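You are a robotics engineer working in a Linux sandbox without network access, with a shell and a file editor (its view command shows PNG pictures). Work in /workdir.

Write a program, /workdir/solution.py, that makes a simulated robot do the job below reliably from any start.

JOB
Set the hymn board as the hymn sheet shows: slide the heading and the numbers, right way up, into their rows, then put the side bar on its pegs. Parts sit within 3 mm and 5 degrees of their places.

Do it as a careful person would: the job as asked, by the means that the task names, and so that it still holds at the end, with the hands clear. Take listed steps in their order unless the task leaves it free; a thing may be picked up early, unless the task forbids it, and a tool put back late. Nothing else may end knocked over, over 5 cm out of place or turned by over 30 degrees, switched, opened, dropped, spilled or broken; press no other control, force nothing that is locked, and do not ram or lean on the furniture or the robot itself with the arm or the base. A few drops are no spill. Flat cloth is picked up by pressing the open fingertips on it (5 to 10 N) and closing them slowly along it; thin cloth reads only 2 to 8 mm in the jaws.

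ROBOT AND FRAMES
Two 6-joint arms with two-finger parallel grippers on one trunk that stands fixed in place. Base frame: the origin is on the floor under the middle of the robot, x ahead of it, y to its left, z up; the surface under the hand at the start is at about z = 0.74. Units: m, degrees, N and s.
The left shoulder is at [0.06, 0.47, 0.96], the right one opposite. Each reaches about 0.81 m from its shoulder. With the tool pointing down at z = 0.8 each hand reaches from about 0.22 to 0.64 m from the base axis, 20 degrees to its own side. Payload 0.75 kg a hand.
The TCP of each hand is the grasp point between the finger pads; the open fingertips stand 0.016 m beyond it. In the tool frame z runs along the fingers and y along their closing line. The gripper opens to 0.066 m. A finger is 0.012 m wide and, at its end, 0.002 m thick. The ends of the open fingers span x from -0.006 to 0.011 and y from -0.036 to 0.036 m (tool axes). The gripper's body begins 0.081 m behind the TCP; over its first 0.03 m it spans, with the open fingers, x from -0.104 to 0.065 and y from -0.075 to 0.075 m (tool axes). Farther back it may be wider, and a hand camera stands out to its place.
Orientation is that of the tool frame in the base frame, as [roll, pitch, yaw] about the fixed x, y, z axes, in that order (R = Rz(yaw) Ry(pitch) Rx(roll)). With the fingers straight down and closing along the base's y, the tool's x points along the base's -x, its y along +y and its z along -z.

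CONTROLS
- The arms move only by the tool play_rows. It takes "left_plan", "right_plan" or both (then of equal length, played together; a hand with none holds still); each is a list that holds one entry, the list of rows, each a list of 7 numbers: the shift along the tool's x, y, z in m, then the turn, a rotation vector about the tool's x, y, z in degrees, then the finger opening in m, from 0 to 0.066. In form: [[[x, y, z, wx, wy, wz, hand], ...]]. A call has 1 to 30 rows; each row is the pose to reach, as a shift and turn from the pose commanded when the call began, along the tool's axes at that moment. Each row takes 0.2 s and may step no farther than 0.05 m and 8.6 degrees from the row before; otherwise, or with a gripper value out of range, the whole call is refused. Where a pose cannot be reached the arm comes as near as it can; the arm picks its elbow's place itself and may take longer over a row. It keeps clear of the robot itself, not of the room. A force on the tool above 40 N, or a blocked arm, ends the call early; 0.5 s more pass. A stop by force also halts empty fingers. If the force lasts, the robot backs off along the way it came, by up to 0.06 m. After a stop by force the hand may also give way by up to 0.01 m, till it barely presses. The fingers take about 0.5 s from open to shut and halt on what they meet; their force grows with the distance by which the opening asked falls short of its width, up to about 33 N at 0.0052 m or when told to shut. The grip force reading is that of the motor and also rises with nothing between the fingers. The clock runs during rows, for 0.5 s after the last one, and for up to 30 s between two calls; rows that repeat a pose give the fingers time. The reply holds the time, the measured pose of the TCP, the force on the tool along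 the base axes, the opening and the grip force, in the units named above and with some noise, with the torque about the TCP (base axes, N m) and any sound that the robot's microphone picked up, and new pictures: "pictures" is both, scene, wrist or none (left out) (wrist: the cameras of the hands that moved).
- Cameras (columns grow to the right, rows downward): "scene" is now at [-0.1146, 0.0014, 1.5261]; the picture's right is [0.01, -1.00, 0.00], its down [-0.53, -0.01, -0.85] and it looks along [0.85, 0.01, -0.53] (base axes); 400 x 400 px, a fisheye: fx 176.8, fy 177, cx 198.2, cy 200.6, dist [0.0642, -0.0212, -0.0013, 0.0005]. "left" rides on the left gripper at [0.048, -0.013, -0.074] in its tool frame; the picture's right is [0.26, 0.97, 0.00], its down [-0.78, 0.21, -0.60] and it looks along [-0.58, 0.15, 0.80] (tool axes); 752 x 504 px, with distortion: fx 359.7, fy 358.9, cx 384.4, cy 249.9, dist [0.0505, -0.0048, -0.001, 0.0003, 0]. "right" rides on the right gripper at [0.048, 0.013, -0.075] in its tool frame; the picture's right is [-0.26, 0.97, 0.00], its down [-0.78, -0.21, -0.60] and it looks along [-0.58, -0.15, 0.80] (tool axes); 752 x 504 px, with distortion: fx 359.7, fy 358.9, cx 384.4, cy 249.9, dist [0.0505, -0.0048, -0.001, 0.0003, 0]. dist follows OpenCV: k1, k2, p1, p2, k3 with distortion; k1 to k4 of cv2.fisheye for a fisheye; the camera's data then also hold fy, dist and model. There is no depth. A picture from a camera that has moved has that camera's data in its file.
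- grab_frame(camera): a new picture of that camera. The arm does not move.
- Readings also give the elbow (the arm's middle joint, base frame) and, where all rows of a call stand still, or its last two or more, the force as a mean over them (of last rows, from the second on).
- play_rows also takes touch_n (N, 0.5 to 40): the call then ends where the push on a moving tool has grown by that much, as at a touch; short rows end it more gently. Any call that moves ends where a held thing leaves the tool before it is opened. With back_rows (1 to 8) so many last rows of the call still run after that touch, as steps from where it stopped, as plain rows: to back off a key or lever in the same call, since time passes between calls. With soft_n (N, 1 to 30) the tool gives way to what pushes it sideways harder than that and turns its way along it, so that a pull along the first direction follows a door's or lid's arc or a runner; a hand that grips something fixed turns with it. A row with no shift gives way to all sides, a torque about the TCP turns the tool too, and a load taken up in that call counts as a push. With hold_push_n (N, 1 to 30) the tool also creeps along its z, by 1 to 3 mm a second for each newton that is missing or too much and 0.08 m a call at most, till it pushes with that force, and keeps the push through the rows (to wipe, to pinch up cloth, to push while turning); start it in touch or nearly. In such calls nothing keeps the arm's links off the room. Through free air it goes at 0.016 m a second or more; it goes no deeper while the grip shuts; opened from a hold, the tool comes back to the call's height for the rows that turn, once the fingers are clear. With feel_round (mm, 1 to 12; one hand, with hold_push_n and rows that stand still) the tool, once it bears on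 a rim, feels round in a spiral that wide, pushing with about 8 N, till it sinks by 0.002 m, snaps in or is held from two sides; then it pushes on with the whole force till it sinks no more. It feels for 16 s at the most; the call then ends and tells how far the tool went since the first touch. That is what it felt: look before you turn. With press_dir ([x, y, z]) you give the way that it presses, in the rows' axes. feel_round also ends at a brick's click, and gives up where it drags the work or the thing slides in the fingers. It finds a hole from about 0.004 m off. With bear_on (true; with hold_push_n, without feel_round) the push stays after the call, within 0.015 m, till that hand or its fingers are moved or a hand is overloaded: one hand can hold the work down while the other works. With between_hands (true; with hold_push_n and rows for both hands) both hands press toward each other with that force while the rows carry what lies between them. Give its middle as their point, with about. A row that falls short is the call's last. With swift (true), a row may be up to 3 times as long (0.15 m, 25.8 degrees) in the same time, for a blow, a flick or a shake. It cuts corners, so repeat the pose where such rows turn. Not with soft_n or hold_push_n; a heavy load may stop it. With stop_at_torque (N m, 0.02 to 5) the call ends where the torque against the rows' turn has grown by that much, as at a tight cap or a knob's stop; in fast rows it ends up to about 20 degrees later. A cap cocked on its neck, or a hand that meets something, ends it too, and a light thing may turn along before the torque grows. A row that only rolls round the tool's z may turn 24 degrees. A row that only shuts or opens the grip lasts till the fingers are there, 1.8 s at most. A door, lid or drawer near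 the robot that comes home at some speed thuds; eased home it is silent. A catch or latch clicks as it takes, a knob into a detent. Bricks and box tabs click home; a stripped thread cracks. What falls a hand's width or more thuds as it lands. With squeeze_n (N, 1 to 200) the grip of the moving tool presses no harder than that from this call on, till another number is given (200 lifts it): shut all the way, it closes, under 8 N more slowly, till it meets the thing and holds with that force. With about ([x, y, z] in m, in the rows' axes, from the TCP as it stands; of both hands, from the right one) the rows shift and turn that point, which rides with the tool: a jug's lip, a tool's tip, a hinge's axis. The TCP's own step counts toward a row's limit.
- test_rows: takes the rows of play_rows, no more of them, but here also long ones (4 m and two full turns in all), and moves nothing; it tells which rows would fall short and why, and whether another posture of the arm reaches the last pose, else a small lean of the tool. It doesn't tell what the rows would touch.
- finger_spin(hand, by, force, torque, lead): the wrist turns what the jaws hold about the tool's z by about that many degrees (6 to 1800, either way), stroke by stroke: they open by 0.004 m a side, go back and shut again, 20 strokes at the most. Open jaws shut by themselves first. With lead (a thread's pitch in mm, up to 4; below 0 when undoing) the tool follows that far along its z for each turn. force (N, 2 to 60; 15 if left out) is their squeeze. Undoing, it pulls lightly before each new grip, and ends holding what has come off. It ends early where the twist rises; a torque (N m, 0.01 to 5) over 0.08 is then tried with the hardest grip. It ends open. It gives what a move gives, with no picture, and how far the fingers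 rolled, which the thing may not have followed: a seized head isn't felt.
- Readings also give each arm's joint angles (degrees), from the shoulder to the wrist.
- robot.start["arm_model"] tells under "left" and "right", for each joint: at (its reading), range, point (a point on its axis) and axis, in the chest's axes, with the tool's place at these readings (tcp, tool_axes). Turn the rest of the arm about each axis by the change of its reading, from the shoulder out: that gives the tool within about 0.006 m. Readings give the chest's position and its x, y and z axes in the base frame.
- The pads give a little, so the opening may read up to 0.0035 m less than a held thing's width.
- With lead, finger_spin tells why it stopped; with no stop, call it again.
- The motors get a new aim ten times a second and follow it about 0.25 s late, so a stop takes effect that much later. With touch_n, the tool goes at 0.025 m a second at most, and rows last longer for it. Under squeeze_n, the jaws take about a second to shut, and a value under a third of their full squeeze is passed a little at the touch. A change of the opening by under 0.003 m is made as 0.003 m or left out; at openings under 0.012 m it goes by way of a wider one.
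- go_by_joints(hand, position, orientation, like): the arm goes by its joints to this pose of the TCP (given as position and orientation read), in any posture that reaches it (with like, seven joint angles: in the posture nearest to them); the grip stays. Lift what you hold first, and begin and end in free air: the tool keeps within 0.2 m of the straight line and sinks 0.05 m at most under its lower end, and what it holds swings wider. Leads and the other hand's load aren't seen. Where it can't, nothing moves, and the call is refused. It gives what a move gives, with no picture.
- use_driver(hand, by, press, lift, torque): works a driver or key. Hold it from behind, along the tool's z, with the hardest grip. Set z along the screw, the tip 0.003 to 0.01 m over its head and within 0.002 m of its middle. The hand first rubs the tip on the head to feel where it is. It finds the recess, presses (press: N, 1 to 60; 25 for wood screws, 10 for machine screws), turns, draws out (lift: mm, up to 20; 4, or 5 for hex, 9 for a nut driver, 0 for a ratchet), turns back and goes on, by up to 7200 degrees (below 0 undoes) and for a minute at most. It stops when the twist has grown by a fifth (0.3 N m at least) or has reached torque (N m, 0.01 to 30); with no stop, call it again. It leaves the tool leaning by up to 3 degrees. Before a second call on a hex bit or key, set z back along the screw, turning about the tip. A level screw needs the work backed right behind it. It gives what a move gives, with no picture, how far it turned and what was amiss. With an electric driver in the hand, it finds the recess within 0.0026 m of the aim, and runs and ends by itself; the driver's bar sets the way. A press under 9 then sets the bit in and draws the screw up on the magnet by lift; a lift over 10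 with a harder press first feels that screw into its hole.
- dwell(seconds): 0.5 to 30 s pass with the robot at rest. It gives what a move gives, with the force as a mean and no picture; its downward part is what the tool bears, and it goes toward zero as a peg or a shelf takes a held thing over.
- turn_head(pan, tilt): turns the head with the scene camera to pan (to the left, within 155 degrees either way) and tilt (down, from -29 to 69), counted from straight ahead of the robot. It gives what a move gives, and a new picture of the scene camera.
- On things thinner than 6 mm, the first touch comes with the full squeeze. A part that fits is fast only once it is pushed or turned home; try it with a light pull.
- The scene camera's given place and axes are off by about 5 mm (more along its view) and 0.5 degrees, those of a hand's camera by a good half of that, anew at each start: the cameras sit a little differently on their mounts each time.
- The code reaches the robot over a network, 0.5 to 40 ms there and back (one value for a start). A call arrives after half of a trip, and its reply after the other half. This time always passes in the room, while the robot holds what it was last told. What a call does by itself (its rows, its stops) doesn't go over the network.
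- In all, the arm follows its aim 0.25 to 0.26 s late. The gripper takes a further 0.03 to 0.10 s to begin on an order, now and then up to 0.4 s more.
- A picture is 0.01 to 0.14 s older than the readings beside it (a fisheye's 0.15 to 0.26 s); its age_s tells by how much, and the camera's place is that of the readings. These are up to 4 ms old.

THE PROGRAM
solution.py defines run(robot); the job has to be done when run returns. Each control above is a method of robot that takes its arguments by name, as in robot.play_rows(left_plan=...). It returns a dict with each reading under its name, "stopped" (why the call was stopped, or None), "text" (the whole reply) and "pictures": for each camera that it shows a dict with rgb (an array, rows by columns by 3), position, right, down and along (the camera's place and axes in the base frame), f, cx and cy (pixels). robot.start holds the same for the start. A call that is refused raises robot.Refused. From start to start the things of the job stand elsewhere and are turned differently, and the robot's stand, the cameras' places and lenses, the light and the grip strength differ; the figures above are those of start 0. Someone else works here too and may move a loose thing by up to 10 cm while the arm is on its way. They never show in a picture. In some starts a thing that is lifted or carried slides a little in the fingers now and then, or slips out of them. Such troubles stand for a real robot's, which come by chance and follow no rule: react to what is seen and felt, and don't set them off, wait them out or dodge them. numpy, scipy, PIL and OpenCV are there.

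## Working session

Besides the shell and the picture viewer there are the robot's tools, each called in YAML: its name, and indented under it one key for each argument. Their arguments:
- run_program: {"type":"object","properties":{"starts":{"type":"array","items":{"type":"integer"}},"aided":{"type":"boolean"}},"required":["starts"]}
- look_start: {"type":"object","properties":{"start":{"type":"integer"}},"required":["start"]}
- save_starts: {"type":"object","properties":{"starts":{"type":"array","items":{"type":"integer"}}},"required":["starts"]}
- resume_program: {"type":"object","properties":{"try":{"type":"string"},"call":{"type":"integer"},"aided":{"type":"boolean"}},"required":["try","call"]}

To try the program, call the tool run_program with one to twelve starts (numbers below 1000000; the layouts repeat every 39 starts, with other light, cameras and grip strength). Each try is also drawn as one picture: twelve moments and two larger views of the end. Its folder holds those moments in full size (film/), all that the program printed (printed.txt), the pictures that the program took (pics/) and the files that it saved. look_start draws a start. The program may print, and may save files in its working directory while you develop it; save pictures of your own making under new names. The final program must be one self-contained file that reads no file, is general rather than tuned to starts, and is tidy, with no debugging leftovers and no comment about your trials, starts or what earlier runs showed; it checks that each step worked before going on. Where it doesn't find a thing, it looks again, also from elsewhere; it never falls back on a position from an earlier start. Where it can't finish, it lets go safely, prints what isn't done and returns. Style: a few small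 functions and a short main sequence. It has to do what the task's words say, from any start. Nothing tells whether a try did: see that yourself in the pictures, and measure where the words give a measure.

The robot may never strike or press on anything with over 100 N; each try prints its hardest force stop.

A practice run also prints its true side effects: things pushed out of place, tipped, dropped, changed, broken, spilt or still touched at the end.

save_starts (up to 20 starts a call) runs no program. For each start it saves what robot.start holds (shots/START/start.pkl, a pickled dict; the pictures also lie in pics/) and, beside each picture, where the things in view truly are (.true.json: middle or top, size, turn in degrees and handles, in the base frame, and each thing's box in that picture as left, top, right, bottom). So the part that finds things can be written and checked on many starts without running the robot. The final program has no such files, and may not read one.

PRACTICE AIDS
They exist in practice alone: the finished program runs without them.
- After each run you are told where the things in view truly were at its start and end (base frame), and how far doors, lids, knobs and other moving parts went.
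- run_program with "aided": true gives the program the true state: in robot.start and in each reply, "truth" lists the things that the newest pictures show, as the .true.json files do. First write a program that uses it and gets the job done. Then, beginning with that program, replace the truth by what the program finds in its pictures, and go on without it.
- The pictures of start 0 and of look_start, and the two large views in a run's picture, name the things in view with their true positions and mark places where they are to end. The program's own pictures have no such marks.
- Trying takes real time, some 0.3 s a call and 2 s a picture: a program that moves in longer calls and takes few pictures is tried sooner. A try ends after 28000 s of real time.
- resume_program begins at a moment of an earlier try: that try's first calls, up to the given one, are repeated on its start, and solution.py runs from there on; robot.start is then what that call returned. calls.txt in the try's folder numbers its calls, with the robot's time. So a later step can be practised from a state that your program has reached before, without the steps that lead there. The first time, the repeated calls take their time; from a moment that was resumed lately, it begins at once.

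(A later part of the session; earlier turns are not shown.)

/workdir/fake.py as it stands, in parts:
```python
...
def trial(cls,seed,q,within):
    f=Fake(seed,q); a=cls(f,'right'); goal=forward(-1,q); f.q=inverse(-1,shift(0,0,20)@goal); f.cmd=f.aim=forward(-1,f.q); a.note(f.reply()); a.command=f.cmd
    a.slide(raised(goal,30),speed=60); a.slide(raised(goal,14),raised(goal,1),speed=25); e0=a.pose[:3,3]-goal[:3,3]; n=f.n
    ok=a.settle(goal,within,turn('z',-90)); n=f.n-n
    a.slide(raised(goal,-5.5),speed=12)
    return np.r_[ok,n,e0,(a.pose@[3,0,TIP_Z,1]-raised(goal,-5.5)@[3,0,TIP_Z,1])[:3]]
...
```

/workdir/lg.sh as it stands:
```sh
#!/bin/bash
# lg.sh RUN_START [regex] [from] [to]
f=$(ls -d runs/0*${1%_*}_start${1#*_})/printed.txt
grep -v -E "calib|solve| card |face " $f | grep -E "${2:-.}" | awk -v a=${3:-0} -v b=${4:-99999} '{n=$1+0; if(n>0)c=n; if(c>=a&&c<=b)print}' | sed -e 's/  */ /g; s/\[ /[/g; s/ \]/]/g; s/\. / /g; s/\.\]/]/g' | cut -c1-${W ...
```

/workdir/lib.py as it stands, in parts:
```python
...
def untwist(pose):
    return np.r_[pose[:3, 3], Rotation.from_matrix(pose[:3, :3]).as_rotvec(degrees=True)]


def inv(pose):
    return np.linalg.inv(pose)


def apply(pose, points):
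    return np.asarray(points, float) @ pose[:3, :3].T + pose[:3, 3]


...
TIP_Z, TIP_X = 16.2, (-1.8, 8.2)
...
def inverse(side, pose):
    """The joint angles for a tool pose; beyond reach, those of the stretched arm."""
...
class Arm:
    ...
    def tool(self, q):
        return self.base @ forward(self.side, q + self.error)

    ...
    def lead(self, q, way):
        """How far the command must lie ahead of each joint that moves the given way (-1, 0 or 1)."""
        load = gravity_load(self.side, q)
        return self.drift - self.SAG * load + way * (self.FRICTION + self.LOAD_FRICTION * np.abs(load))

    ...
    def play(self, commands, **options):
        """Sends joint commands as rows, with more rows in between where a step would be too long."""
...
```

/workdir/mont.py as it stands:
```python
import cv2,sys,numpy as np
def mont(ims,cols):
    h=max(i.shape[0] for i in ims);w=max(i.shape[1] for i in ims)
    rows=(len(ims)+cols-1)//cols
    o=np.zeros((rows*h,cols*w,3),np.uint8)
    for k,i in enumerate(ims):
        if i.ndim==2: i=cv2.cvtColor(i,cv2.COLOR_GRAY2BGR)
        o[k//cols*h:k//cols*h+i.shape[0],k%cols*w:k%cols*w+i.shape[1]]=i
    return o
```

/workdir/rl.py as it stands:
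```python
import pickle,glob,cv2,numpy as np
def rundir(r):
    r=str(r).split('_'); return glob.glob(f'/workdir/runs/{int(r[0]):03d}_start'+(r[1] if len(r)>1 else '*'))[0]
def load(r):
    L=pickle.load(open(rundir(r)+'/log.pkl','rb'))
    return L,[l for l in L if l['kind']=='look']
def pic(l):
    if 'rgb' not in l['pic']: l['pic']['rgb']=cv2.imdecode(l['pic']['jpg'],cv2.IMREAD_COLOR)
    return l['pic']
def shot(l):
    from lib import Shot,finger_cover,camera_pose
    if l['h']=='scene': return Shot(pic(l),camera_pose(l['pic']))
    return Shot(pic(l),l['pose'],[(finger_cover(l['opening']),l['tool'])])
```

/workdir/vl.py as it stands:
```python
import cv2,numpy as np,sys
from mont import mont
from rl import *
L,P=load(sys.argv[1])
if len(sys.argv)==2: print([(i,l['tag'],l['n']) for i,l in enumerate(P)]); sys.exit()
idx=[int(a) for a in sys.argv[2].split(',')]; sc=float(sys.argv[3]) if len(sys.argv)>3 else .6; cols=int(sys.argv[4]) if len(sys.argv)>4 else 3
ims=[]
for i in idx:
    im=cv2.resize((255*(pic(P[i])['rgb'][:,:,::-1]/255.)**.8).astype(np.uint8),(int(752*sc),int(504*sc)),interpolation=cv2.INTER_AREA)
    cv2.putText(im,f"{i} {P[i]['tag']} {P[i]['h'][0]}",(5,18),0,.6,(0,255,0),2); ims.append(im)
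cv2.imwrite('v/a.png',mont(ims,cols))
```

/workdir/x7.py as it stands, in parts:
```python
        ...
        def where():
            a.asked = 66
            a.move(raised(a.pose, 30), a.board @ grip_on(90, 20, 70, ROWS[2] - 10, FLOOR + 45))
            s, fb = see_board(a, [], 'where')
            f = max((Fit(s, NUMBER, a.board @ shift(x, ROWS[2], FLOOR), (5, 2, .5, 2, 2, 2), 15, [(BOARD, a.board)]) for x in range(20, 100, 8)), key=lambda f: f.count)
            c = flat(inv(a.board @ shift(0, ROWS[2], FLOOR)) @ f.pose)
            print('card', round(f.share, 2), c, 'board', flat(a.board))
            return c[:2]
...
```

```bash
cd /workdir && cat > fake2.py <<'E'
from fake import *
import sys
def make(centre=0.5,cost=(.35,)*6,slackf=.7,minstep=.06,rot=.7,gain=1.0,learn=0):
  class A(Arm):
    def settle(self, pose, within, frame, points=((3, 0, TIP_Z),), tries=12):
        def miss_at(q):
            now = self.tool(q)
            return np.r_[np.ravel((apply(pose, points) - apply(now, points)) @ frame[:3, :3] / within),
                         untwist(inv(now) @ pose)[3:] / rot]
        for _ in range(tries):
            miss = miss_at(self.q)
            if np.abs(miss).max() < 1: return True
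            slopes = np.stack([miss - miss_at(self.q + 0.1 * e) for e in np.eye(6)], 1) / 0.1
            choices = [np.linalg.lstsq(slopes * used, miss, rcond=None)[0] * used for used in itertools.product((0, 1), repeat=6) if any(used)]
            nudge = gain*min(choices, key=lambda c: np.sum((miss - slopes @ c) ** 2) + np.dot(cost,c!=0))
            way, command, rest = np.sign(nudge), inverse(self.side, self.command), self.q + self.lead(self.q, 0)
            slack = np.maximum(way * (command - rest), slackf * (self.lead(self.q, 1) - self.lead(self.q, 0)))
            goal = np.where(way == 0, command+centre*(rest-command), rest + way * (slack + np.maximum(np.abs(nudge), minstep)))
            self.play([goal, goal])
        return np.abs(miss_at(self.q)).max() < 1
  return A
def score(cls,N=40):
    out=[]
    for q in ([32,60,42,18,72,114],[35,48,60,18,72,114],[20,35,85,10,60,100]):
        for within in ((1.2,.5,1.2),(1.5,1.5,.6)):
            R=np.array([trial(cls,s,q,within) for s in range(N)]); out.append((R[:,0].mean(),R[:,1].mean()))
    return np.array(out)
np.set_printoptions(suppress=True,precision=2,linewidth=200)
if __name__=='__main__':
  for k in (dict(centre=0),dict(centre=.5),dict(centre=1),dict(centre=1,slackf=.9),dict(centre=1,slackf=.5),dict(centre=1,rot=1.0),dict(centre=1,gain=.7),dict(centre=1,cost=(.2,1.5,.5,.2,.2,.2)),dict(centre=1,cost=(0,0,0,0,0,0)),dict(centre=1,minstep=.15)):
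    o=score(make(**k)); print(k,o.mean(0),o[:,1],flush=True)
E
time python3 fake2.py
```

```text
{'centre': 0} [0.94 4.07] [4.38 5.72 3.77 3.95 3.55 3.02]
{'centre': 0.5} [0.94 3.91] [4.08 4.95 3.25 4.4  3.   3.8 ]
{'centre': 1} [0.94 3.68] [3.88 4.83 2.98 3.7  3.05 3.65]
{'centre': 1, 'slackf': 0.9} [0.98 3.35] [4.38 4.75 2.73 3.25 2.65 2.35]
{'centre': 1, 'slackf': 0.5} [0.95 3.67] [4.33 5.   3.12 3.75 3.1  2.7 ]
{'centre': 1, 'rot': 1.0} [0.95 3.75] [4.38 5.15 2.7  4.   2.98 3.33]
{'centre': 1, 'gain': 0.7} [0.94 3.84] [4.22 5.33 3.35 4.53 2.75 2.85]
{'centre': 1, 'cost': (0.2, 1.5, 0.5, 0.2, 0.2, 0.2)} [0.97 3.46] [4.12 4.8  3.25 3.45 2.55 2.6 ]
{'centre': 1, 'cost': (0, 0, 0, 0, 0, 0)} [0.93 4.13] [5.4  3.75 4.22 4.45 4.35 2.62]
{'centre': 1, 'minstep': 0.15} [0.97 3.91] [4.65 5.58 3.23 3.83 3.12 3.08]
real	1m22.756s
user	1m22.888s
sys	0m0.032s
```

```bash
cd /workdir && W=150 ./lg.sh 25_2 | awk '/carry/{c++} c>=5 && c<=7' | head -40
```

```text
216/51 carry 38.00 2.50 left [90 -20 -0] [-0 -6.67] [-30 -172.2 16.5 0 0 0]
219/52 part 0.92 0.96 207 [-184.2 49.8 11.7 -0.1 0.2 -9.8] [-0.59 -1.62 -0.17 0.23 1.21 -0.02] [0.08 0.18 0.24 0.24 -0.56 0.11]
224/52 at True [-1.1 0.9 0.4 0.3 0 -0.1]
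225/52 shut 37.40 [-2.2 0.4 0.1 0.2 -0.1 -0.2]
227/53 part 0.95 0.93 201 [-183.8 53.2 45.5 1 0.8 -10.1] [-2.53 0.35 0.49 0.75 1.3 -0.3] [0.09 -0.08 -0.19 -0.19 -1.16 -0.03]
229/54 board 0.65 86 [518.4 -61.9 739.9 0.2 -0.7 -85.5] [-1.85 -0.97 -0.01 0.17 -0.78 0.09]
229/54 part 0.71 0.94 202 [-28.9 -168.3 36.3 0.2 1.2 -0.2] [-0.14 -0.36 0.03 0.24 0.27 -0.05] [0.02 -0.14 0.19 -0.26 -0.37 0.08]
231/54 aim True [-0.2 1.9 -0.3 0.3 -0 0]
232/54 down [1.9 2 4.4 0.1 -0.2 0] [-4.6 10.1 6]
233/55 board 0.74 71 [518.7 -62.1 739.2 0.2 -0.3 -85.7] [0.2 0.27 -0.73 0.02 0.4 -0.18]
233/55 part 0.72 0.94 203 [-27.9 -170.4 21.2 0.3 -0.1 0.1] [0.21 -0.18 0.25 0.16 0.09 0.01] [0.07 -0.15 0.08 -0.49 -0.54 0.05]
233/55 miss [2.07 1.8 4.65]
237/56 board 0.70 140 [518.7 -62 739.7 0.1 -0.9 -85.6] [0.13 0.25 -0.22 -0.08 -0.16 -0.09]
237/56 part 0.80 0.97 209 [-27.4 -170.7 19.5 1 1.3 -0] [0.35 0 -1.73 0.71 1.29 -0.16] [-0.06 -0.07 0.21 -0.15 -0.9 0.14]
237/56 carry 38.00 0.00 right [90 -20 -0] [-0 -6.67] [81 39.8 10.5 0 0 0]
240/57 board 0.73 86 [518.6 -62.9 738.3 -0.2 -0.9 -85.6] [0.85 -0.15 -1.41 -0.27 0.01 0.07]
240/57 part 0.77 0.96 208 [-26.3 -170.8 19.1 0.1 0.7 -0.1] [2.23 -0.24 -0.94 -1.2 -0.55 -0] [0.2 -0.1 1.16 0.96 0.44 0.08]
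254/57 at False [-1.6 -0.1 0.8 0 0.1 0.1]
255/57 shut 37.40 [-1.6 1.8 1 0 0.2 -0.1]
257/58 board 0.72 76 [519.6 -61.2 737.4 -0.2 -0.7 -86] [-1.63 1.17 -0.86 -0.04 0.2 -0.42]
257/58 part 0.62 0.99 213 [-25.5 -168.9 53 0.6 -0.3 -0.7] [-1.63 1.82 0.58 0.63 -0.83 -0.37] [0.14 -0.1 0.43 0.3 0.85 0.03]
trying again: the right arm was stopped: stopped in row 13 (right hand): the held thing left the tool; the commanded pose is now the measured one
259/58 trouble
264/59 find [518.6 -62.9 740 0 0 -85.6] 0.76 611 [520.2 -62.2 740 -0 0 -86]
266/60 twins 0.99 [546.8 -139.3 753 -4.3 -0.8 -85.7] 0.55 [635.4 114.8 756 -2.3 3.8 -94.8]
266/60 carry 38.00 0.00 right [90 -20 -0] [-0 -6.67] [81 39.8 10.5 0 0 0]
268/61 board 0.76 315 [520.5 -62.7 740.3 -0 0 -86] [0.58 0.31 0.29 0.04 -0.04 0]
268/61 part 0.95 0.96 207 [79.3 20.7 13.9 -5.1 -1.6 0.3] [1.07 -0.3 1.2 -0.76 -0.82 0.03] [0.1 -0.12 0.33 -0.25 1.91 0.13]
271/61 at True [-0.2 0.9 0.1 0.2 0.2 0.2]
272/61 shut 37.40 [-0.3 0.8 0.3 0.1 0.1 -0.2]
274/62 board 0.73 241 [520.6 -62.6 740.1 0 0.1 -86] [-0.08 0.07 -0.15 0.01 0.11 -0.06]
274/62 part 0.71 0.94 203 [79.6 20.5 50 -6.1 -0.8 -0.1] [0.01 0.35 0.39 -0.57 -0.96 -0.4] [-0.16 -0.05 0.13 2.14 0.9 -0.06]
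276/63 board 0.69 145 [520.7 -63 740.2 -0.1 0.1 -86] [0.33 0.06 0.07 -0.06 -0.01 0.06]
276/63 part 0.67 0.93 199 [82.8 38.3 28.7 -0.7 0 -0] [0.35 -0.2 -0.29 -0.61 0.25 0.12] [-0.17 0.58 2.57 -0.65 0.56 -0.2]
277/63 aim True [1.1 -0.2 0.2 -0 -0.1 -0.3]
278/63 down [-1 0.6 1.5 -0 0.2 0] [-11.6 -7.2 5.1]
279/64 board 0.70 130 [520.5 -62.7 740 0.1 -0.3 -86] [-0.3 -0.12 -0.17 0.2 -0.36 -0.09]
279/64 part 0.55 0.95 205 [80.6 40.3 12 -0.2 -1.3 0.1] [0.3 -0.4 0.49 0.06 -1.82 -0.01] [0.68 0.7 2.71 -2.17 -1.31 0.81]
279/64 miss [0.37 0.49 1.46]
283/65 board 0.74 261 [520.5 -62.6 740.1 0.2 -0.2 -86] [-0.03 -0.01 0.1 0.07 0.08 0.05]
```

```bash
cd /workdir && W=170 ./lg.sh 25_2 "carry|SET|trying| at |shut|twins" 290 440 | head -36; python3 vl.py 25_2 54,56,57,58,80,81 0.55 3
```

```text
292/67 SET 39.80 56.41
292/67 carry 38.00 2.50 left [90 -20 -0] [-0 -6.67] [-30 -172.2 16.5 0 0 0]
309/68 at True [-0.8 -0.9 -0.4 -0 0.2 -0]
310/68 shut 37.40 [-1.6 -2.1 -0.4 -0.2 0.3 0.1]
323/72 carry 38.00 0.00 right [90 -20 -0] [-0 -6.67] [81 -21.2 10.5 0 0 0]
trying again: the right arm was stopped: stopped in row 2 (right hand): the force on the tool passed its limit at 45 N (the readings are from after the stop); the command
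339/75 twins 0.99 [344.6 -42.2 756.8 0.3 -2.4 -85.8] 0.54 [473.6 132.7 748.5 1.1 -1.6 -92.6] 0.64 [389.7 136.4 752.7 -0.6 -1.6 -93.2] 0.99 [394.6 204.9 752.3 0 -0.4 -96.2
339/75 carry 38.00 0.00 right [90 -20 -0] [-0 -6.67] [81 -21.2 10.5 0 0 0]
355/76 at False [-0.3 1.7 1 0.1 0.1 -0.1]
356/76 shut 37.80 [-6.7 -7.2 -2.1 0.2 -0.1 1.4]
trying again: a part is not where it was
367/79 twins 0.99 [345.7 -34.4 756.5 0.5 -1.7 -83.8] 0.54 [472.4 131.2 750.8 0.2 -1.5 -92.5] 0.68 [388.9 135.2 756 -5 -1.7 -94.7] 1.00 [394.5 205.1 752.4 0.1 -0.3 -96.3]
367/79 carry 38.00 0.00 right [90 -20 -0] [-0 -6.67] [81 -21.2 10.5 0 0 0]
trying again: the right arm was stopped: stopped in row 3 (right hand): the force on the tool passed its limit at 40 N (the readings are from after the stop); the command
380/82 twins 1.00 [345.7 -34.4 756.8 -0.4 -3.4 -83.9] 0.52 [472.4 131.3 750.4 -0.1 -0.9 -92.3] 0.67 [389.5 136.4 753 -1.1 -1.3 -93.6] 1.00 [394.4 204.8 752.4 0 -0.4 -96.2
380/82 carry 38.00 0.00 right [90 -20 -0] [-0 -6.67] [81 -21.2 10.5 0 0 0]
trying again: the right arm was stopped: stopped in row 3 (right hand): the force on the tool passed its limit at 44 N (the readings are from after the stop); the command
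392/85 twins 1.00 [345.9 -34.3 757 -0.2 -3.6 -84] 0.53 [472.1 130.5 751.2 -0.1 -0.9 -92.7] 0.65 [389 135.4 754.9 -3.9 -0.8 -94.1] 0.99 [394.3 204.8 752.3 0 -0.5 -96.3]
392/85 carry 38.00 0.00 right [90 -20 -0] [-0 -6.67] [81 -21.2 10.5 0 0 0]
trying again: the right arm was stopped: stopped in row 3 (right hand): the force on the tool passed its limit at 44 N (the readings are from after the stop); the command
405/88 twins 0.99 [346.7 -33.2 756.3 0.3 -1.9 -84.1] 0.52 [473.6 132.3 748.8 0.8 -1.6 -92.6] 0.67 [389.6 136 754.6 -4.1 -0.9 -94.6] 0.99 [394.9 205 752.2 0.1 -0.5 -96.4]
405/88 carry 38.00 0.00 right [90 -20 -0] [-0 -6.67] [81 -21.2 10.5 0 0 0]
trying again: the right arm was stopped: stopped in row 3 (right hand): the force on the tool passed its limit at 40 N (the readings are from after the stop); the command
419/91 twins 0.99 [346.4 -32.7 756.3 0.6 -1.6 -84] 0.52 [472.1 131 750.9 -0.1 -1 -92.5] 0.66 [389 135.8 755 -4.3 -1 -94.7] 1.00 [394.3 205.1 752.2 0.1 -0.6 -96.3]
419/91 carry 38.00 0.00 right [90 -20 -0] [-0 -6.67] [81 -21.2 10.5 0 0 0]
trying again: the right arm was stopped: stopped in row 3 (right hand): the force on the tool passed its limit at 45 N (the readings are from after the stop); the command
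432/94 twins 0.99 [346.9 -32 756.6 0.1 -1.4 -84.1] 0.55 [472.9 131.9 749.6 0.5 -1.3 -92.4] 0.66 [389.6 136.4 753 -0.9 -1.8 -93.4] 0.99 [394.5 204.9 752.3 -0 -0.4 -96.2]
432/94 carry 38.00 0.00 right [90 -20 -0] [-0 -6.67] [81 -21.2 10.5 0 0 0]
trying again: the right arm was stopped: stopped in row 3 (right hand): the force on the tool passed its limit at 40 N (the readings are from after the stop); the command
```

View /workdir/v/a.png

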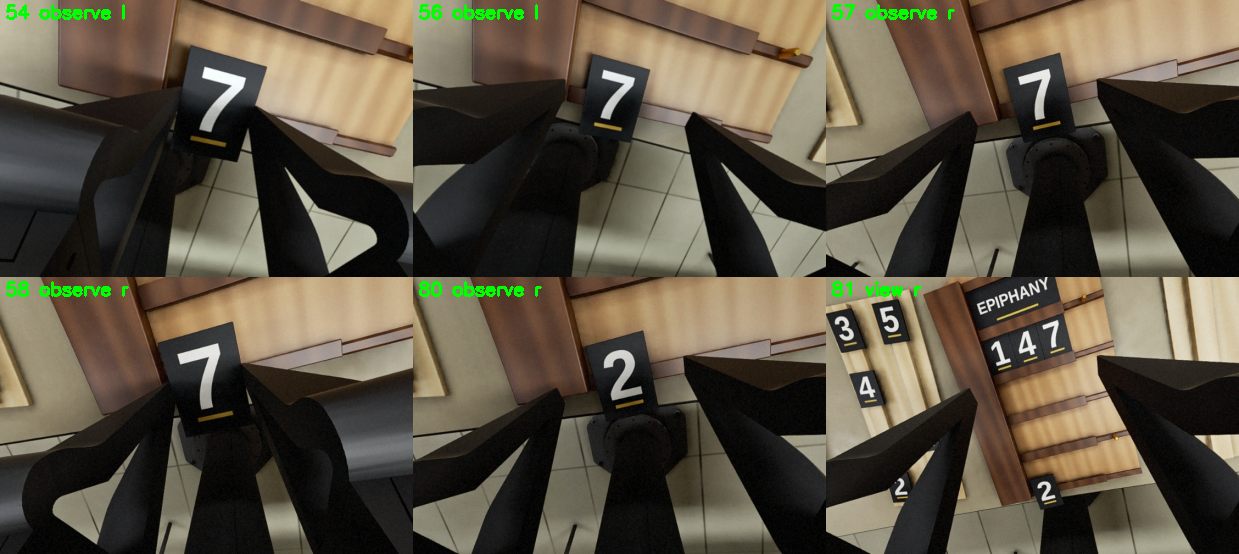

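```bash
cd /workdir && W=175 ./lg.sh 25_4 "carry|SET|trying| part|push " | awk '/SET/{c++} c>=5' | head -14; echo; W=175 ./lg.sh 25_4 | grep -B2 "trying" | head -12;  echo; W=175 ./lg.sh 25_3 | grep -B2 "trying" | head -16
```

```text
306/72 SET -21.20 47.49
306/72 carry 38.00 0.37 left [90 -20 -0] [-0 -6.67] [81 -21.2 10.5 0 0 0]
309/73 part 0.91 0.85 236 [-222.7 133.1 10.5 -0.8 0.5 -4.1] [0.01 -0.76 -0.23 -0.11 1.03 -0.04] [-0.11 0.28 1.12 0.79 -0.28 0.11]
316/74 part 0.98 0.71 196 [-222.3 132.6 44.2 -1 0.7 -3.9] [-0.11 -0.01 -0.12 0.19 0.2 0.21] [-0.14 0.36 1.23 0.88 -0.53 -0.03]
318/75 part 0.66 0.71 198 [81.2 -22 27.3 -0.5 2.2 0.2] [0.05 0 -0.09 -0.74 1.25 -0.09] [-0.44 0.82 3.15 -1.46 -0.44 -0.23]
323/76 part 0.58 0.72 199 [81.3 -21.3 13.6 0.2 1.4 0.2] [0.04 0.15 0.27 0.17 1.33 -0.08] [-0.59 1.32 3.35 -0.67 0.27 -0.24]
327/77 part 0.79 0.90 249 [81.1 -21.5 9.7 -0.9 2.4 -0.9] [-0.1 -0.36 -3.34 -0.83 0.93 -0.96] [-0.21 0.22 1.79 0.16 -0.03 0.06]
327/77 carry 38.00 0.00 right [90 -20 -0] [-0 -6.67] [81 -21.2 10.5 0 0 0]
330/78 part 0.76 0.76 210 [80.5 -21.6 8.3 -0.6 -0 -0.6] [1.05 0.17 -1.31 0.73 -1.88 0.37] [0.52 0.2 2.83 -0.55 0.35 -0.07]
347/79 part 0.85 0.64 177 [75.1 -20.8 43.7 -0.2 0.2 -0.2] [-3.25 -0.49 0.07 0.41 0.09 0.28] [0.41 0.36 2.2 0.3 1 -0.19]
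349/80 part 0.95 0.65 180 [80.9 -20.7 28.5 -0.4 -0.2 -0.1] [-0.24 0.3 0.33 -0.14 -0.26 0.02] [0.48 0.35 2.29 0.27 0.88 -0.15]
360/81 part 0.58 0.63 175 [81.4 -20.9 11.1 0.2 -1.6 0.1] [-0.04 0.1 0.64 -0.01 -1.82 0.01] [0.76 1.09 3.45 -0.86 -0.73 0.29]
364/82 part 0.67 0.77 214 [81.1 -21.1 8.4 -0.2 -1.4 0] [-0.27 -0.37 -2.6 -0.26 0.41 0.03] [0.55 0.32 3.42 0.03 -1.19 -0.24]
364/82 carry 38.00 0.00 right [90 -20 -0] [-0 -6.67] [81 -21.2 10.5 0 0 0]

92/24 miss [19.76 0.45 1.8]
95/25 board 0.00 0 [430.2 37.5 740.2 -0 -0 -86.2] [0 0 0 -0 -0 -0]
trying again: the board is not where it was
--
180/43 carry 38.00 0.00 right [90 -20 -0] [-0 -6.67] [81 39.8 10.5 0 0 0]
182/44 part 0.37 0.19 49 [189.6 -58.8 14.4 2.2 -0.6 -1.5] [0.23 1.27 0.59 2.18 -0.25 -3.46] [0.3 -0.21 -0.23 0.06 0.51 -0.13]
trying again: a part is not where it was
--
382/84 board 0.67 181 [431.3 40.7 740.1 0.2 -0.2 -85.4] [-0.24 0.21 -0.07 -0.16 0.1 -0.02]
382/84 part 0.45 0.13 37 [81.4 -21 44.5 1.2 -1.2 -0.3] [-0.83 -0.62 -0.04 1.4 -0.15 -0.3] [2.05 2.45 6.62 -0.07 1.6 0.15]
trying again: a part is not where it was
--

166/43 part 0.80 0.97 207 [-166.8 24.9 44.9 -0.5 -0.7 -3] [-0.7 -0.17 0.11 -0.65 0.01 -0.27] [-0.02 -0.06 0.06 1.63 -0.09 0.21]
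168/44 board 0.31 53 [397.4 33 741 0.1 -0.1 -87.5] [-2.98 1.85 -1.24 -0.16 -0.11 -0.49]
trying again: the board is not where it was
--
241/58 push 0.00 right [90 -20 -0] 23
244/59 board 0.41 144 [386.8 32.8 735.5 0.8 -0.2 -86.8] [-0.23 -0.11 -2.11 0.75 0.35 0.34]
trying again: the board is not where it was
--
255/62 board 0.84 236 [387 32.6 737.1 0.1 -0.8 -87.2] [-4.16 -1.71 -2.52 0.03 0.05 0.04]
255/62 part 0.52 0.16 43 [80.5 -13.6 15.5 0.8 2.7 -0.3] [-1.07 1.54 2.38 0.07 0.86 -0.87] [1.36 0.75 -3.77 -0.35 0.16 0.6]
trying again: a part is not where it was
--
263/65 board 0.82 224 [387.3 32.4 736.9 0.1 -0.8 -87.2] [-3.82 -1.13 -2.86 0.01 0.02 0.13]
263/65 part 0.51 0.16 44 [81.7 -13.7 15 0.7 1.1 0.2] [0.35 1.57 1.84 -0.2 0.16 -0.55] [-0.04 0.87 -3.31 -0.25 1.09 0.15]
trying again: a part is not where it was
--
```

```bash
cd /workdir && python3 vl.py 25_4 25,44,73,77,84 0.55 3; cp v/a.png v/b.png; python3 vl.py 25_3 44,59,62 0.55 3; python3 -c "
import cv2,numpy as np
cv2.imwrite('/workdir/v/a.png',np.vstack([cv2.imread('/workdir/v/b.png'),cv2.imread('/workdir/v/a.png')]))"; W=175 ./lg.sh 25_3 . 225 257; W=175 ./lg.sh 25_4 . 180 190; cat ov.py
```

```text
225/54 at True [-0.4 -0.1 -0.3 0.1 0.2 0.2]
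226/54 shut 37.40 [1 0.2 0.4 0.1 0.1 0.1]
228/55 part 0.84 0.93 252 [-235.5 -48.9 46.3 -0.2 0.2 -1.4] [0.71 0.28 0.38 -0.09 0.28 0.06] [-0.01 0.05 0.03 0.44 -0.19 0.11]
230/56 board 0.80 159 [387.4 32.7 739 0.1 0.1 -87.2] [-0.22 -4.11 -1.13 -0.02 0.12 -0.38]
230/56 part 0.65 0.93 254 [81.7 -15.5 32.1 -0.2 0 0.2] [0.3 -0.11 0.22 -0.26 0.14 -0.05] [-1.16 2.04 3.77 0.06 0.43 -0.19]
235/56 aim True [-1.1 0.1 -0.6 0.2 0.2 -0.2]
236/56 down [-0.3 0.2 0.4 0.1 -0 0.2] [-5.6 11.4 2.5]
237/57 board 0.75 109 [387.3 33.8 738.6 0.1 -0 -87.1] [-1.09 0.01 -0.39 -0.04 -0.16 0.1]
237/57 part 0.68 0.93 253 [81.9 -21.1 11.1 -0.1 0 0.2] [0.11 -0.01 0.08 -0.23 -0.11 0.1] [-1 1.68 3.34 -0.7 -0.15 -0.38]
237/57 miss [0.92 0.07 0.62]
241/58 board 0.86 251 [386.9 32.6 737.6 0 -0.5 -87.1] [1.18 -0.5 -1.02 -0 -0.48 -0.08]
241/58 part 0.62 0.96 261 [81.8 -21 11.1 -0.6 0.5 0.1] [0.93 -0.45 -0.39 -0.56 -0.05 -0.14] [-0.32 1.37 3.08 -3.3 4.09 -0.42]
241/58 push 0.00 right [90 -20 -0] 23
244/59 board 0.41 144 [386.8 32.8 735.5 0.8 -0.2 -86.8] [-0.23 -0.11 -2.11 0.75 0.35 0.34]
trying again: the board is not where it was
244/59 trouble
249/60 find [386.9 32.6 740 0 0 -87.1] 0.75 619 [388.9 28.6 739.7 0.1 -0.8 -87.2]
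252/61 twins 0.99 [375.9 -49.3 751.2 0.9 1 -86.5] 0.56 [430 74.4 750.5 0.2 -1 -87.2]
252/61 carry 38.00 0.00 left [90 -20 -0] [-0 -6.67] [81 -21.2 10.5 0 0 0]
255/62 board 0.84 236 [387 32.6 737.1 0.1 -0.8 -87.2] [-4.16 -1.71 -2.52 0.03 0.05 0.04]
255/62 part 0.52 0.16 43 [80.5 -13.6 15.5 0.8 2.7 -0.3] [-1.07 1.54 2.38 0.07 0.86 -0.87] [1.36 0.75 -3.77 -0.35 0.16 0.6]
trying again: a part is not where it was
255/62 trouble
257/63 find [387 32.6 740 0 0 -87.2] 0.75 620 [388.6 28.7 739.8 0.1 -0.8 -87.3]
180/43 board 0.72 293 [429.7 38.1 739.7 0 0.1 -85.9] [0.39 -0.72 -0.35 -0.1 0.13 0.1]
180/43 part 0.86 0.93 207 [27.2 40.2 11.2 0.5 -0.5 -0.1] [-0.62 -0.22 -1.31 0.38 -0.36 0.05] [0.09 0.03 0.53 -0.52 0.87 -0.07]
180/43 SET 39.80 46.19
180/43 carry 38.00 0.00 right [90 -20 -0] [-0 -6.67] [81 39.8 10.5 0 0 0]
182/44 part 0.37 0.19 49 [189.6 -58.8 14.4 2.2 -0.6 -1.5] [0.23 1.27 0.59 2.18 -0.25 -3.46] [0.3 -0.21 -0.23 0.06 0.51 -0.13]
trying again: a part is not where it was
182/44 trouble
185/45 find [429.7 38.1 740 0 0 -85.9] 0.71 622 [430.2 39.2 739.9 -0 -0.7 -86]
188/46 twins 0.94 [425 -412.2 743.4 -5.6 1 -179.9] 0.98 [384.8 -164.6 751.8 0.2 -1.3 -87.8]
188/46 carry 38.00 0.00 right [90 -20 -0] [-0 -6.67] [81 39.8 10.5 0 0 0]
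190/47 part 0.91 0.93 243 [201.3 -59.4 10.2 0.2 0.3 -1.7] [1.04 -0.08 0.67 -0.01 0.93 0] [-0.03 0.03 0.26 0.09 0.34 0.09]
import cv2,numpy as np
from lib import *
def overlay(s,shape,pose,cover=(),sc=2,im=None):
    if im is None: im=cv2.resize((255*(s.lens['rgb'][:,:,::-1]/255.)**.7).astype(np.uint8),None,fx=sc,fy=sc,interpolation=cv2.INTER_CUBIC)
    p,n,c=visible_edges(s,shape,pose,cover); px=s.project(apply(pose,p)); gap,found=seek_edges(s,px,n,c,2.5)
    for q,g,f in zip(px,gap,found):
        cv2.circle(im,tuple(int(round(v)) for v in (q+.5)*sc-.5),1,(0,255,0) if f and abs(g)<1 else (0,0,255),-1)
    return im
```

View /workdir/v/a.png

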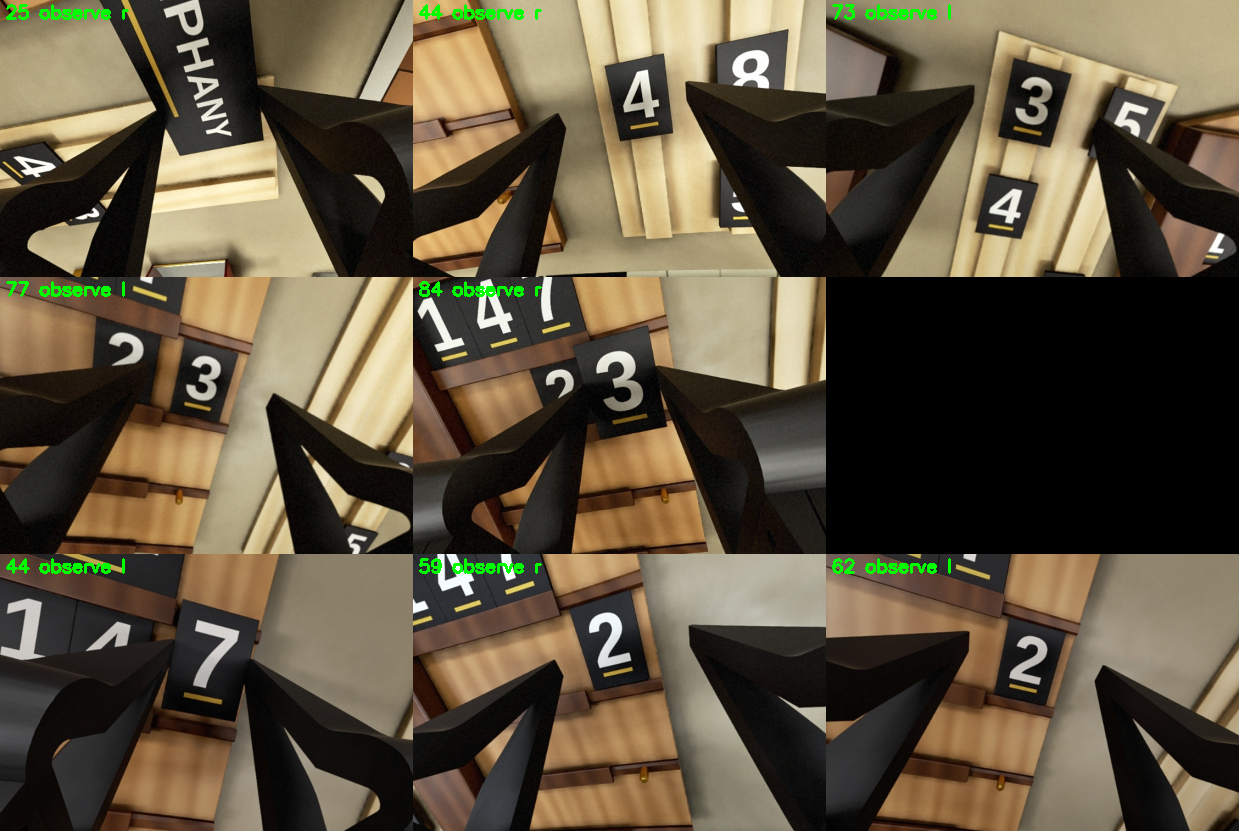

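```bash
cd /workdir && for s in 22_0 25_3; do W=110 ./lg.sh $s | grep -A2 -B2 -E " press " | grep -E "part|press|pushed" | head -12; W=110 ./lg.sh $s | grep -A2 -E " pushed " | grep -E "part|pushed" | head -10; done
```

```text
124/27 part 0.75 0.96 547 [110.2 101.1 11 0.2 0.6 0.2] [-0.27 0.2 -0.51 -0.68 0.04 -0.06] [0.17 -0.04 0.06 -0.
127/27 press [-2.1 0.9 -0.7 0.1 0.2 0] [-6.9 -7.9 7.1] 62.60
128/27 pushed [1.8 3.3 -0.3 -0.1 0 -0.2] [-9.7 -13.3 4]
133/29 part 0.64 0.95 405 [37 101.5 11.1 -0.1 1 -0.1] [-0.22 -0.19 -0.34 -0.52 0.07 -0.01] [1.04 0.36 3.86 0.7
136/29 press [-0.9 1.8 -0.5 0.3 0.4 -0.2] [-6.1 -8 6.3] 21.70
137/29 pushed [6.3 7 0.7 0 -0.4 -0.9] [-11.6 -17.3 7.5]
210/44 part 0.76 0.98 220 [82.2 40 10.5 0.5 0.4 -0.4] [-0.32 0.01 0.13 0.37 0.17 -0.11] [0.4 0.36 1.74 -1.21 -
214/44 press [0.3 0.2 -0.5 0.1 0.1 -0.1] [-5.8 -7.3 6.2] 23.90
215/44 pushed [3.3 4.8 0.1 0.1 -0 -0.4] [-8.6 -14.2 6.3]
237/51 part 0.68 0.98 254 [81.9 40.2 10.5 0.6 -0.2 0] [0.12 -0.15 -0.11 0.58 0.38 -0.18] [0.1 -0.02 0.41 -0.78
240/51 press [-0.9 1 -0.5 0.4 0.2 -0.1] [-7.3 -8.6 7.6] 23.90
241/51 pushed [3 4.7 0.6 0.3 -0 -0.3] [-8.2 -13.3 6.3]
128/27 pushed [1.8 3.3 -0.3 -0.1 0 -0.2] [-9.7 -13.3 4]
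131/28 part 0.68 0.95 620 [37.5 101.4 11.5 0.4 0.9 -0.2] [-0.54 1.09 -0.95 0.19 1 -0.05] [-0.27 0.64 2.77 -1.3
137/29 pushed [6.3 7 0.7 0 -0.4 -0.9] [-11.6 -17.3 7.5]
140/30 part 0.94 0.96 472 [-1.1 101.5 11.4 -0.1 1.1 -0.2] [-0.55 2.21 -0.76 -0.21 1.24 0.41] [0.27 -0.11 -0.61
215/44 pushed [3.3 4.8 0.1 0.1 -0 -0.4] [-8.6 -14.2 6.3]
218/45 part 0.98 0.96 217 [29.1 40.2 11.2 0.6 0 -0.1] [0.07 0.81 -1.27 0.38 0.21 -0.01] [-0 -0.04 0 -0.58 0.08
241/51 pushed [3 4.7 0.6 0.3 -0 -0.3] [-8.2 -13.3 6.3]
244/52 part 0.95 0.97 253 [29.2 40.3 11.1 0.9 -0.4 -0.2] [0.31 1.26 -1.06 0.65 -0.24 -0.09] [-0.51 -0.02 0.31 
324/68 pushed [6.5 6.2 1 0.1 -0.4 -0.4] [-10.1 -16.1 6.6]
327/69 part 0.75 0.94 203 [37.5 40.4 12.3 0.7 0.8 -0.1] [1.09 1.73 0.79 0.95 1.04 0.27] [-0.09 0.32 0.78 -0.89
80/24 part 0.82 0.92 592 [106.5 100.3 10.8 0.8 0.5 0] [0.24 -0.05 -0.48 0.16 -0.1 0.07] [0.24 0.04 0.13 -0.77 
83/24 press [-0.6 0.8 -1.3 0.2 0.3 -0.2] [0.7 -0.7 5.2] 61.90
84/24 pushed [2.8 4.5 -0.8 0.4 0.4 -0.5] [-6.9 -9.7 4.4]
89/26 part 0.60 0.95 528 [37.7 101 11.5 1 0.4 -0.2] [-0.01 0.17 0.03 0.1 -0.23 0.03] [0.99 1.26 3.65 -0.86 -2.
92/26 press [-0.3 1.8 -0.7 0.2 0.3 -0.1] [-4.6 -5.8 5.1] 22.70
93/26 pushed [6.6 6.4 -0.3 0.1 -0.2 -1.2] [-4.9 -9.2 7.2]
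122/33 part 0.80 0.93 207 [80.8 39.8 10.3 -0.4 0.7 -0] [0.11 -0.34 -0.18 -0.22 0.34 -0.11] [0.54 0.26 2.17 0.1
125/33 press [-0.9 0.4 -0.8 -0 0.3 -0.1] [-5.8 -6.4 6.5] 22.70
126/33 pushed [4.4 5.1 -0.1 0.3 -0.1 -0.4] [-5.8 -11.3 6.8]
150/40 part 0.67 0.98 255 [79.7 40.3 12 1 -1.5 -0.2] [0.29 0.35 0.28 -0.52 -1.22 -0.16] [0.55 0.86 2.9 -0.7 -5
153/40 press [-1.9 0.7 -0.9 0.2 0.4 0] [-3.3 -3.8 4.8] 22.70
154/40 pushed [3.1 3.6 -0.7 0.1 0.2 -0.4] [-5.6 -10.3 5.1]
84/24 pushed [2.8 4.5 -0.8 0.4 0.4 -0.5] [-6.9 -9.7 4.4]
87/25 part 0.64 0.94 600 [38 101 11.6 0.9 0.7 -0.3] [-1.38 -0.27 -1.1 0.6 0.78 -0.14] [-0.18 0.95 3.14 -0.79 -
93/26 pushed [6.6 6.4 -0.3 0.1 -0.2 -1.2] [-4.9 -9.2 7.2]
96/27 part 0.83 0.96 468 [-1.1 101.3 11.6 0.2 1 -0.2] [0.18 0.56 -0.3 0.28 1.22 0.19] [0.49 -0.06 -0.42 1.63 -
126/33 pushed [4.4 5.1 -0.1 0.3 -0.1 -0.4] [-5.8 -11.3 6.8]
129/34 part 0.90 0.90 200 [30 40.2 10.9 0.3 0.2 -0.2] [-0.1 0.09 -1.32 0.27 0.4 -0.12] [0.23 0.11 0.75 -0.07 -
154/40 pushed [3.1 3.6 -0.7 0.1 0.2 -0.4] [-5.6 -10.3 5.1]
157/41 part 0.62 0.97 253 [28.3 40.1 11.8 1.3 0.4 -0.7] [-0.94 0.02 -0.58 1.33 0.36 -0.61] [0.11 0.47 1.42 -1.
214/52 pushed [8 6.5 1 -0.1 -0.5 -1] [-10.7 -15.2 10]
217/53 part 0.62 0.98 211 [37.3 40.1 11.1 -0.4 0.2 -0.2] [1.23 0.48 -0.06 -0.21 0.71 0.02] [0.23 0.42 2.14 1.1
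```

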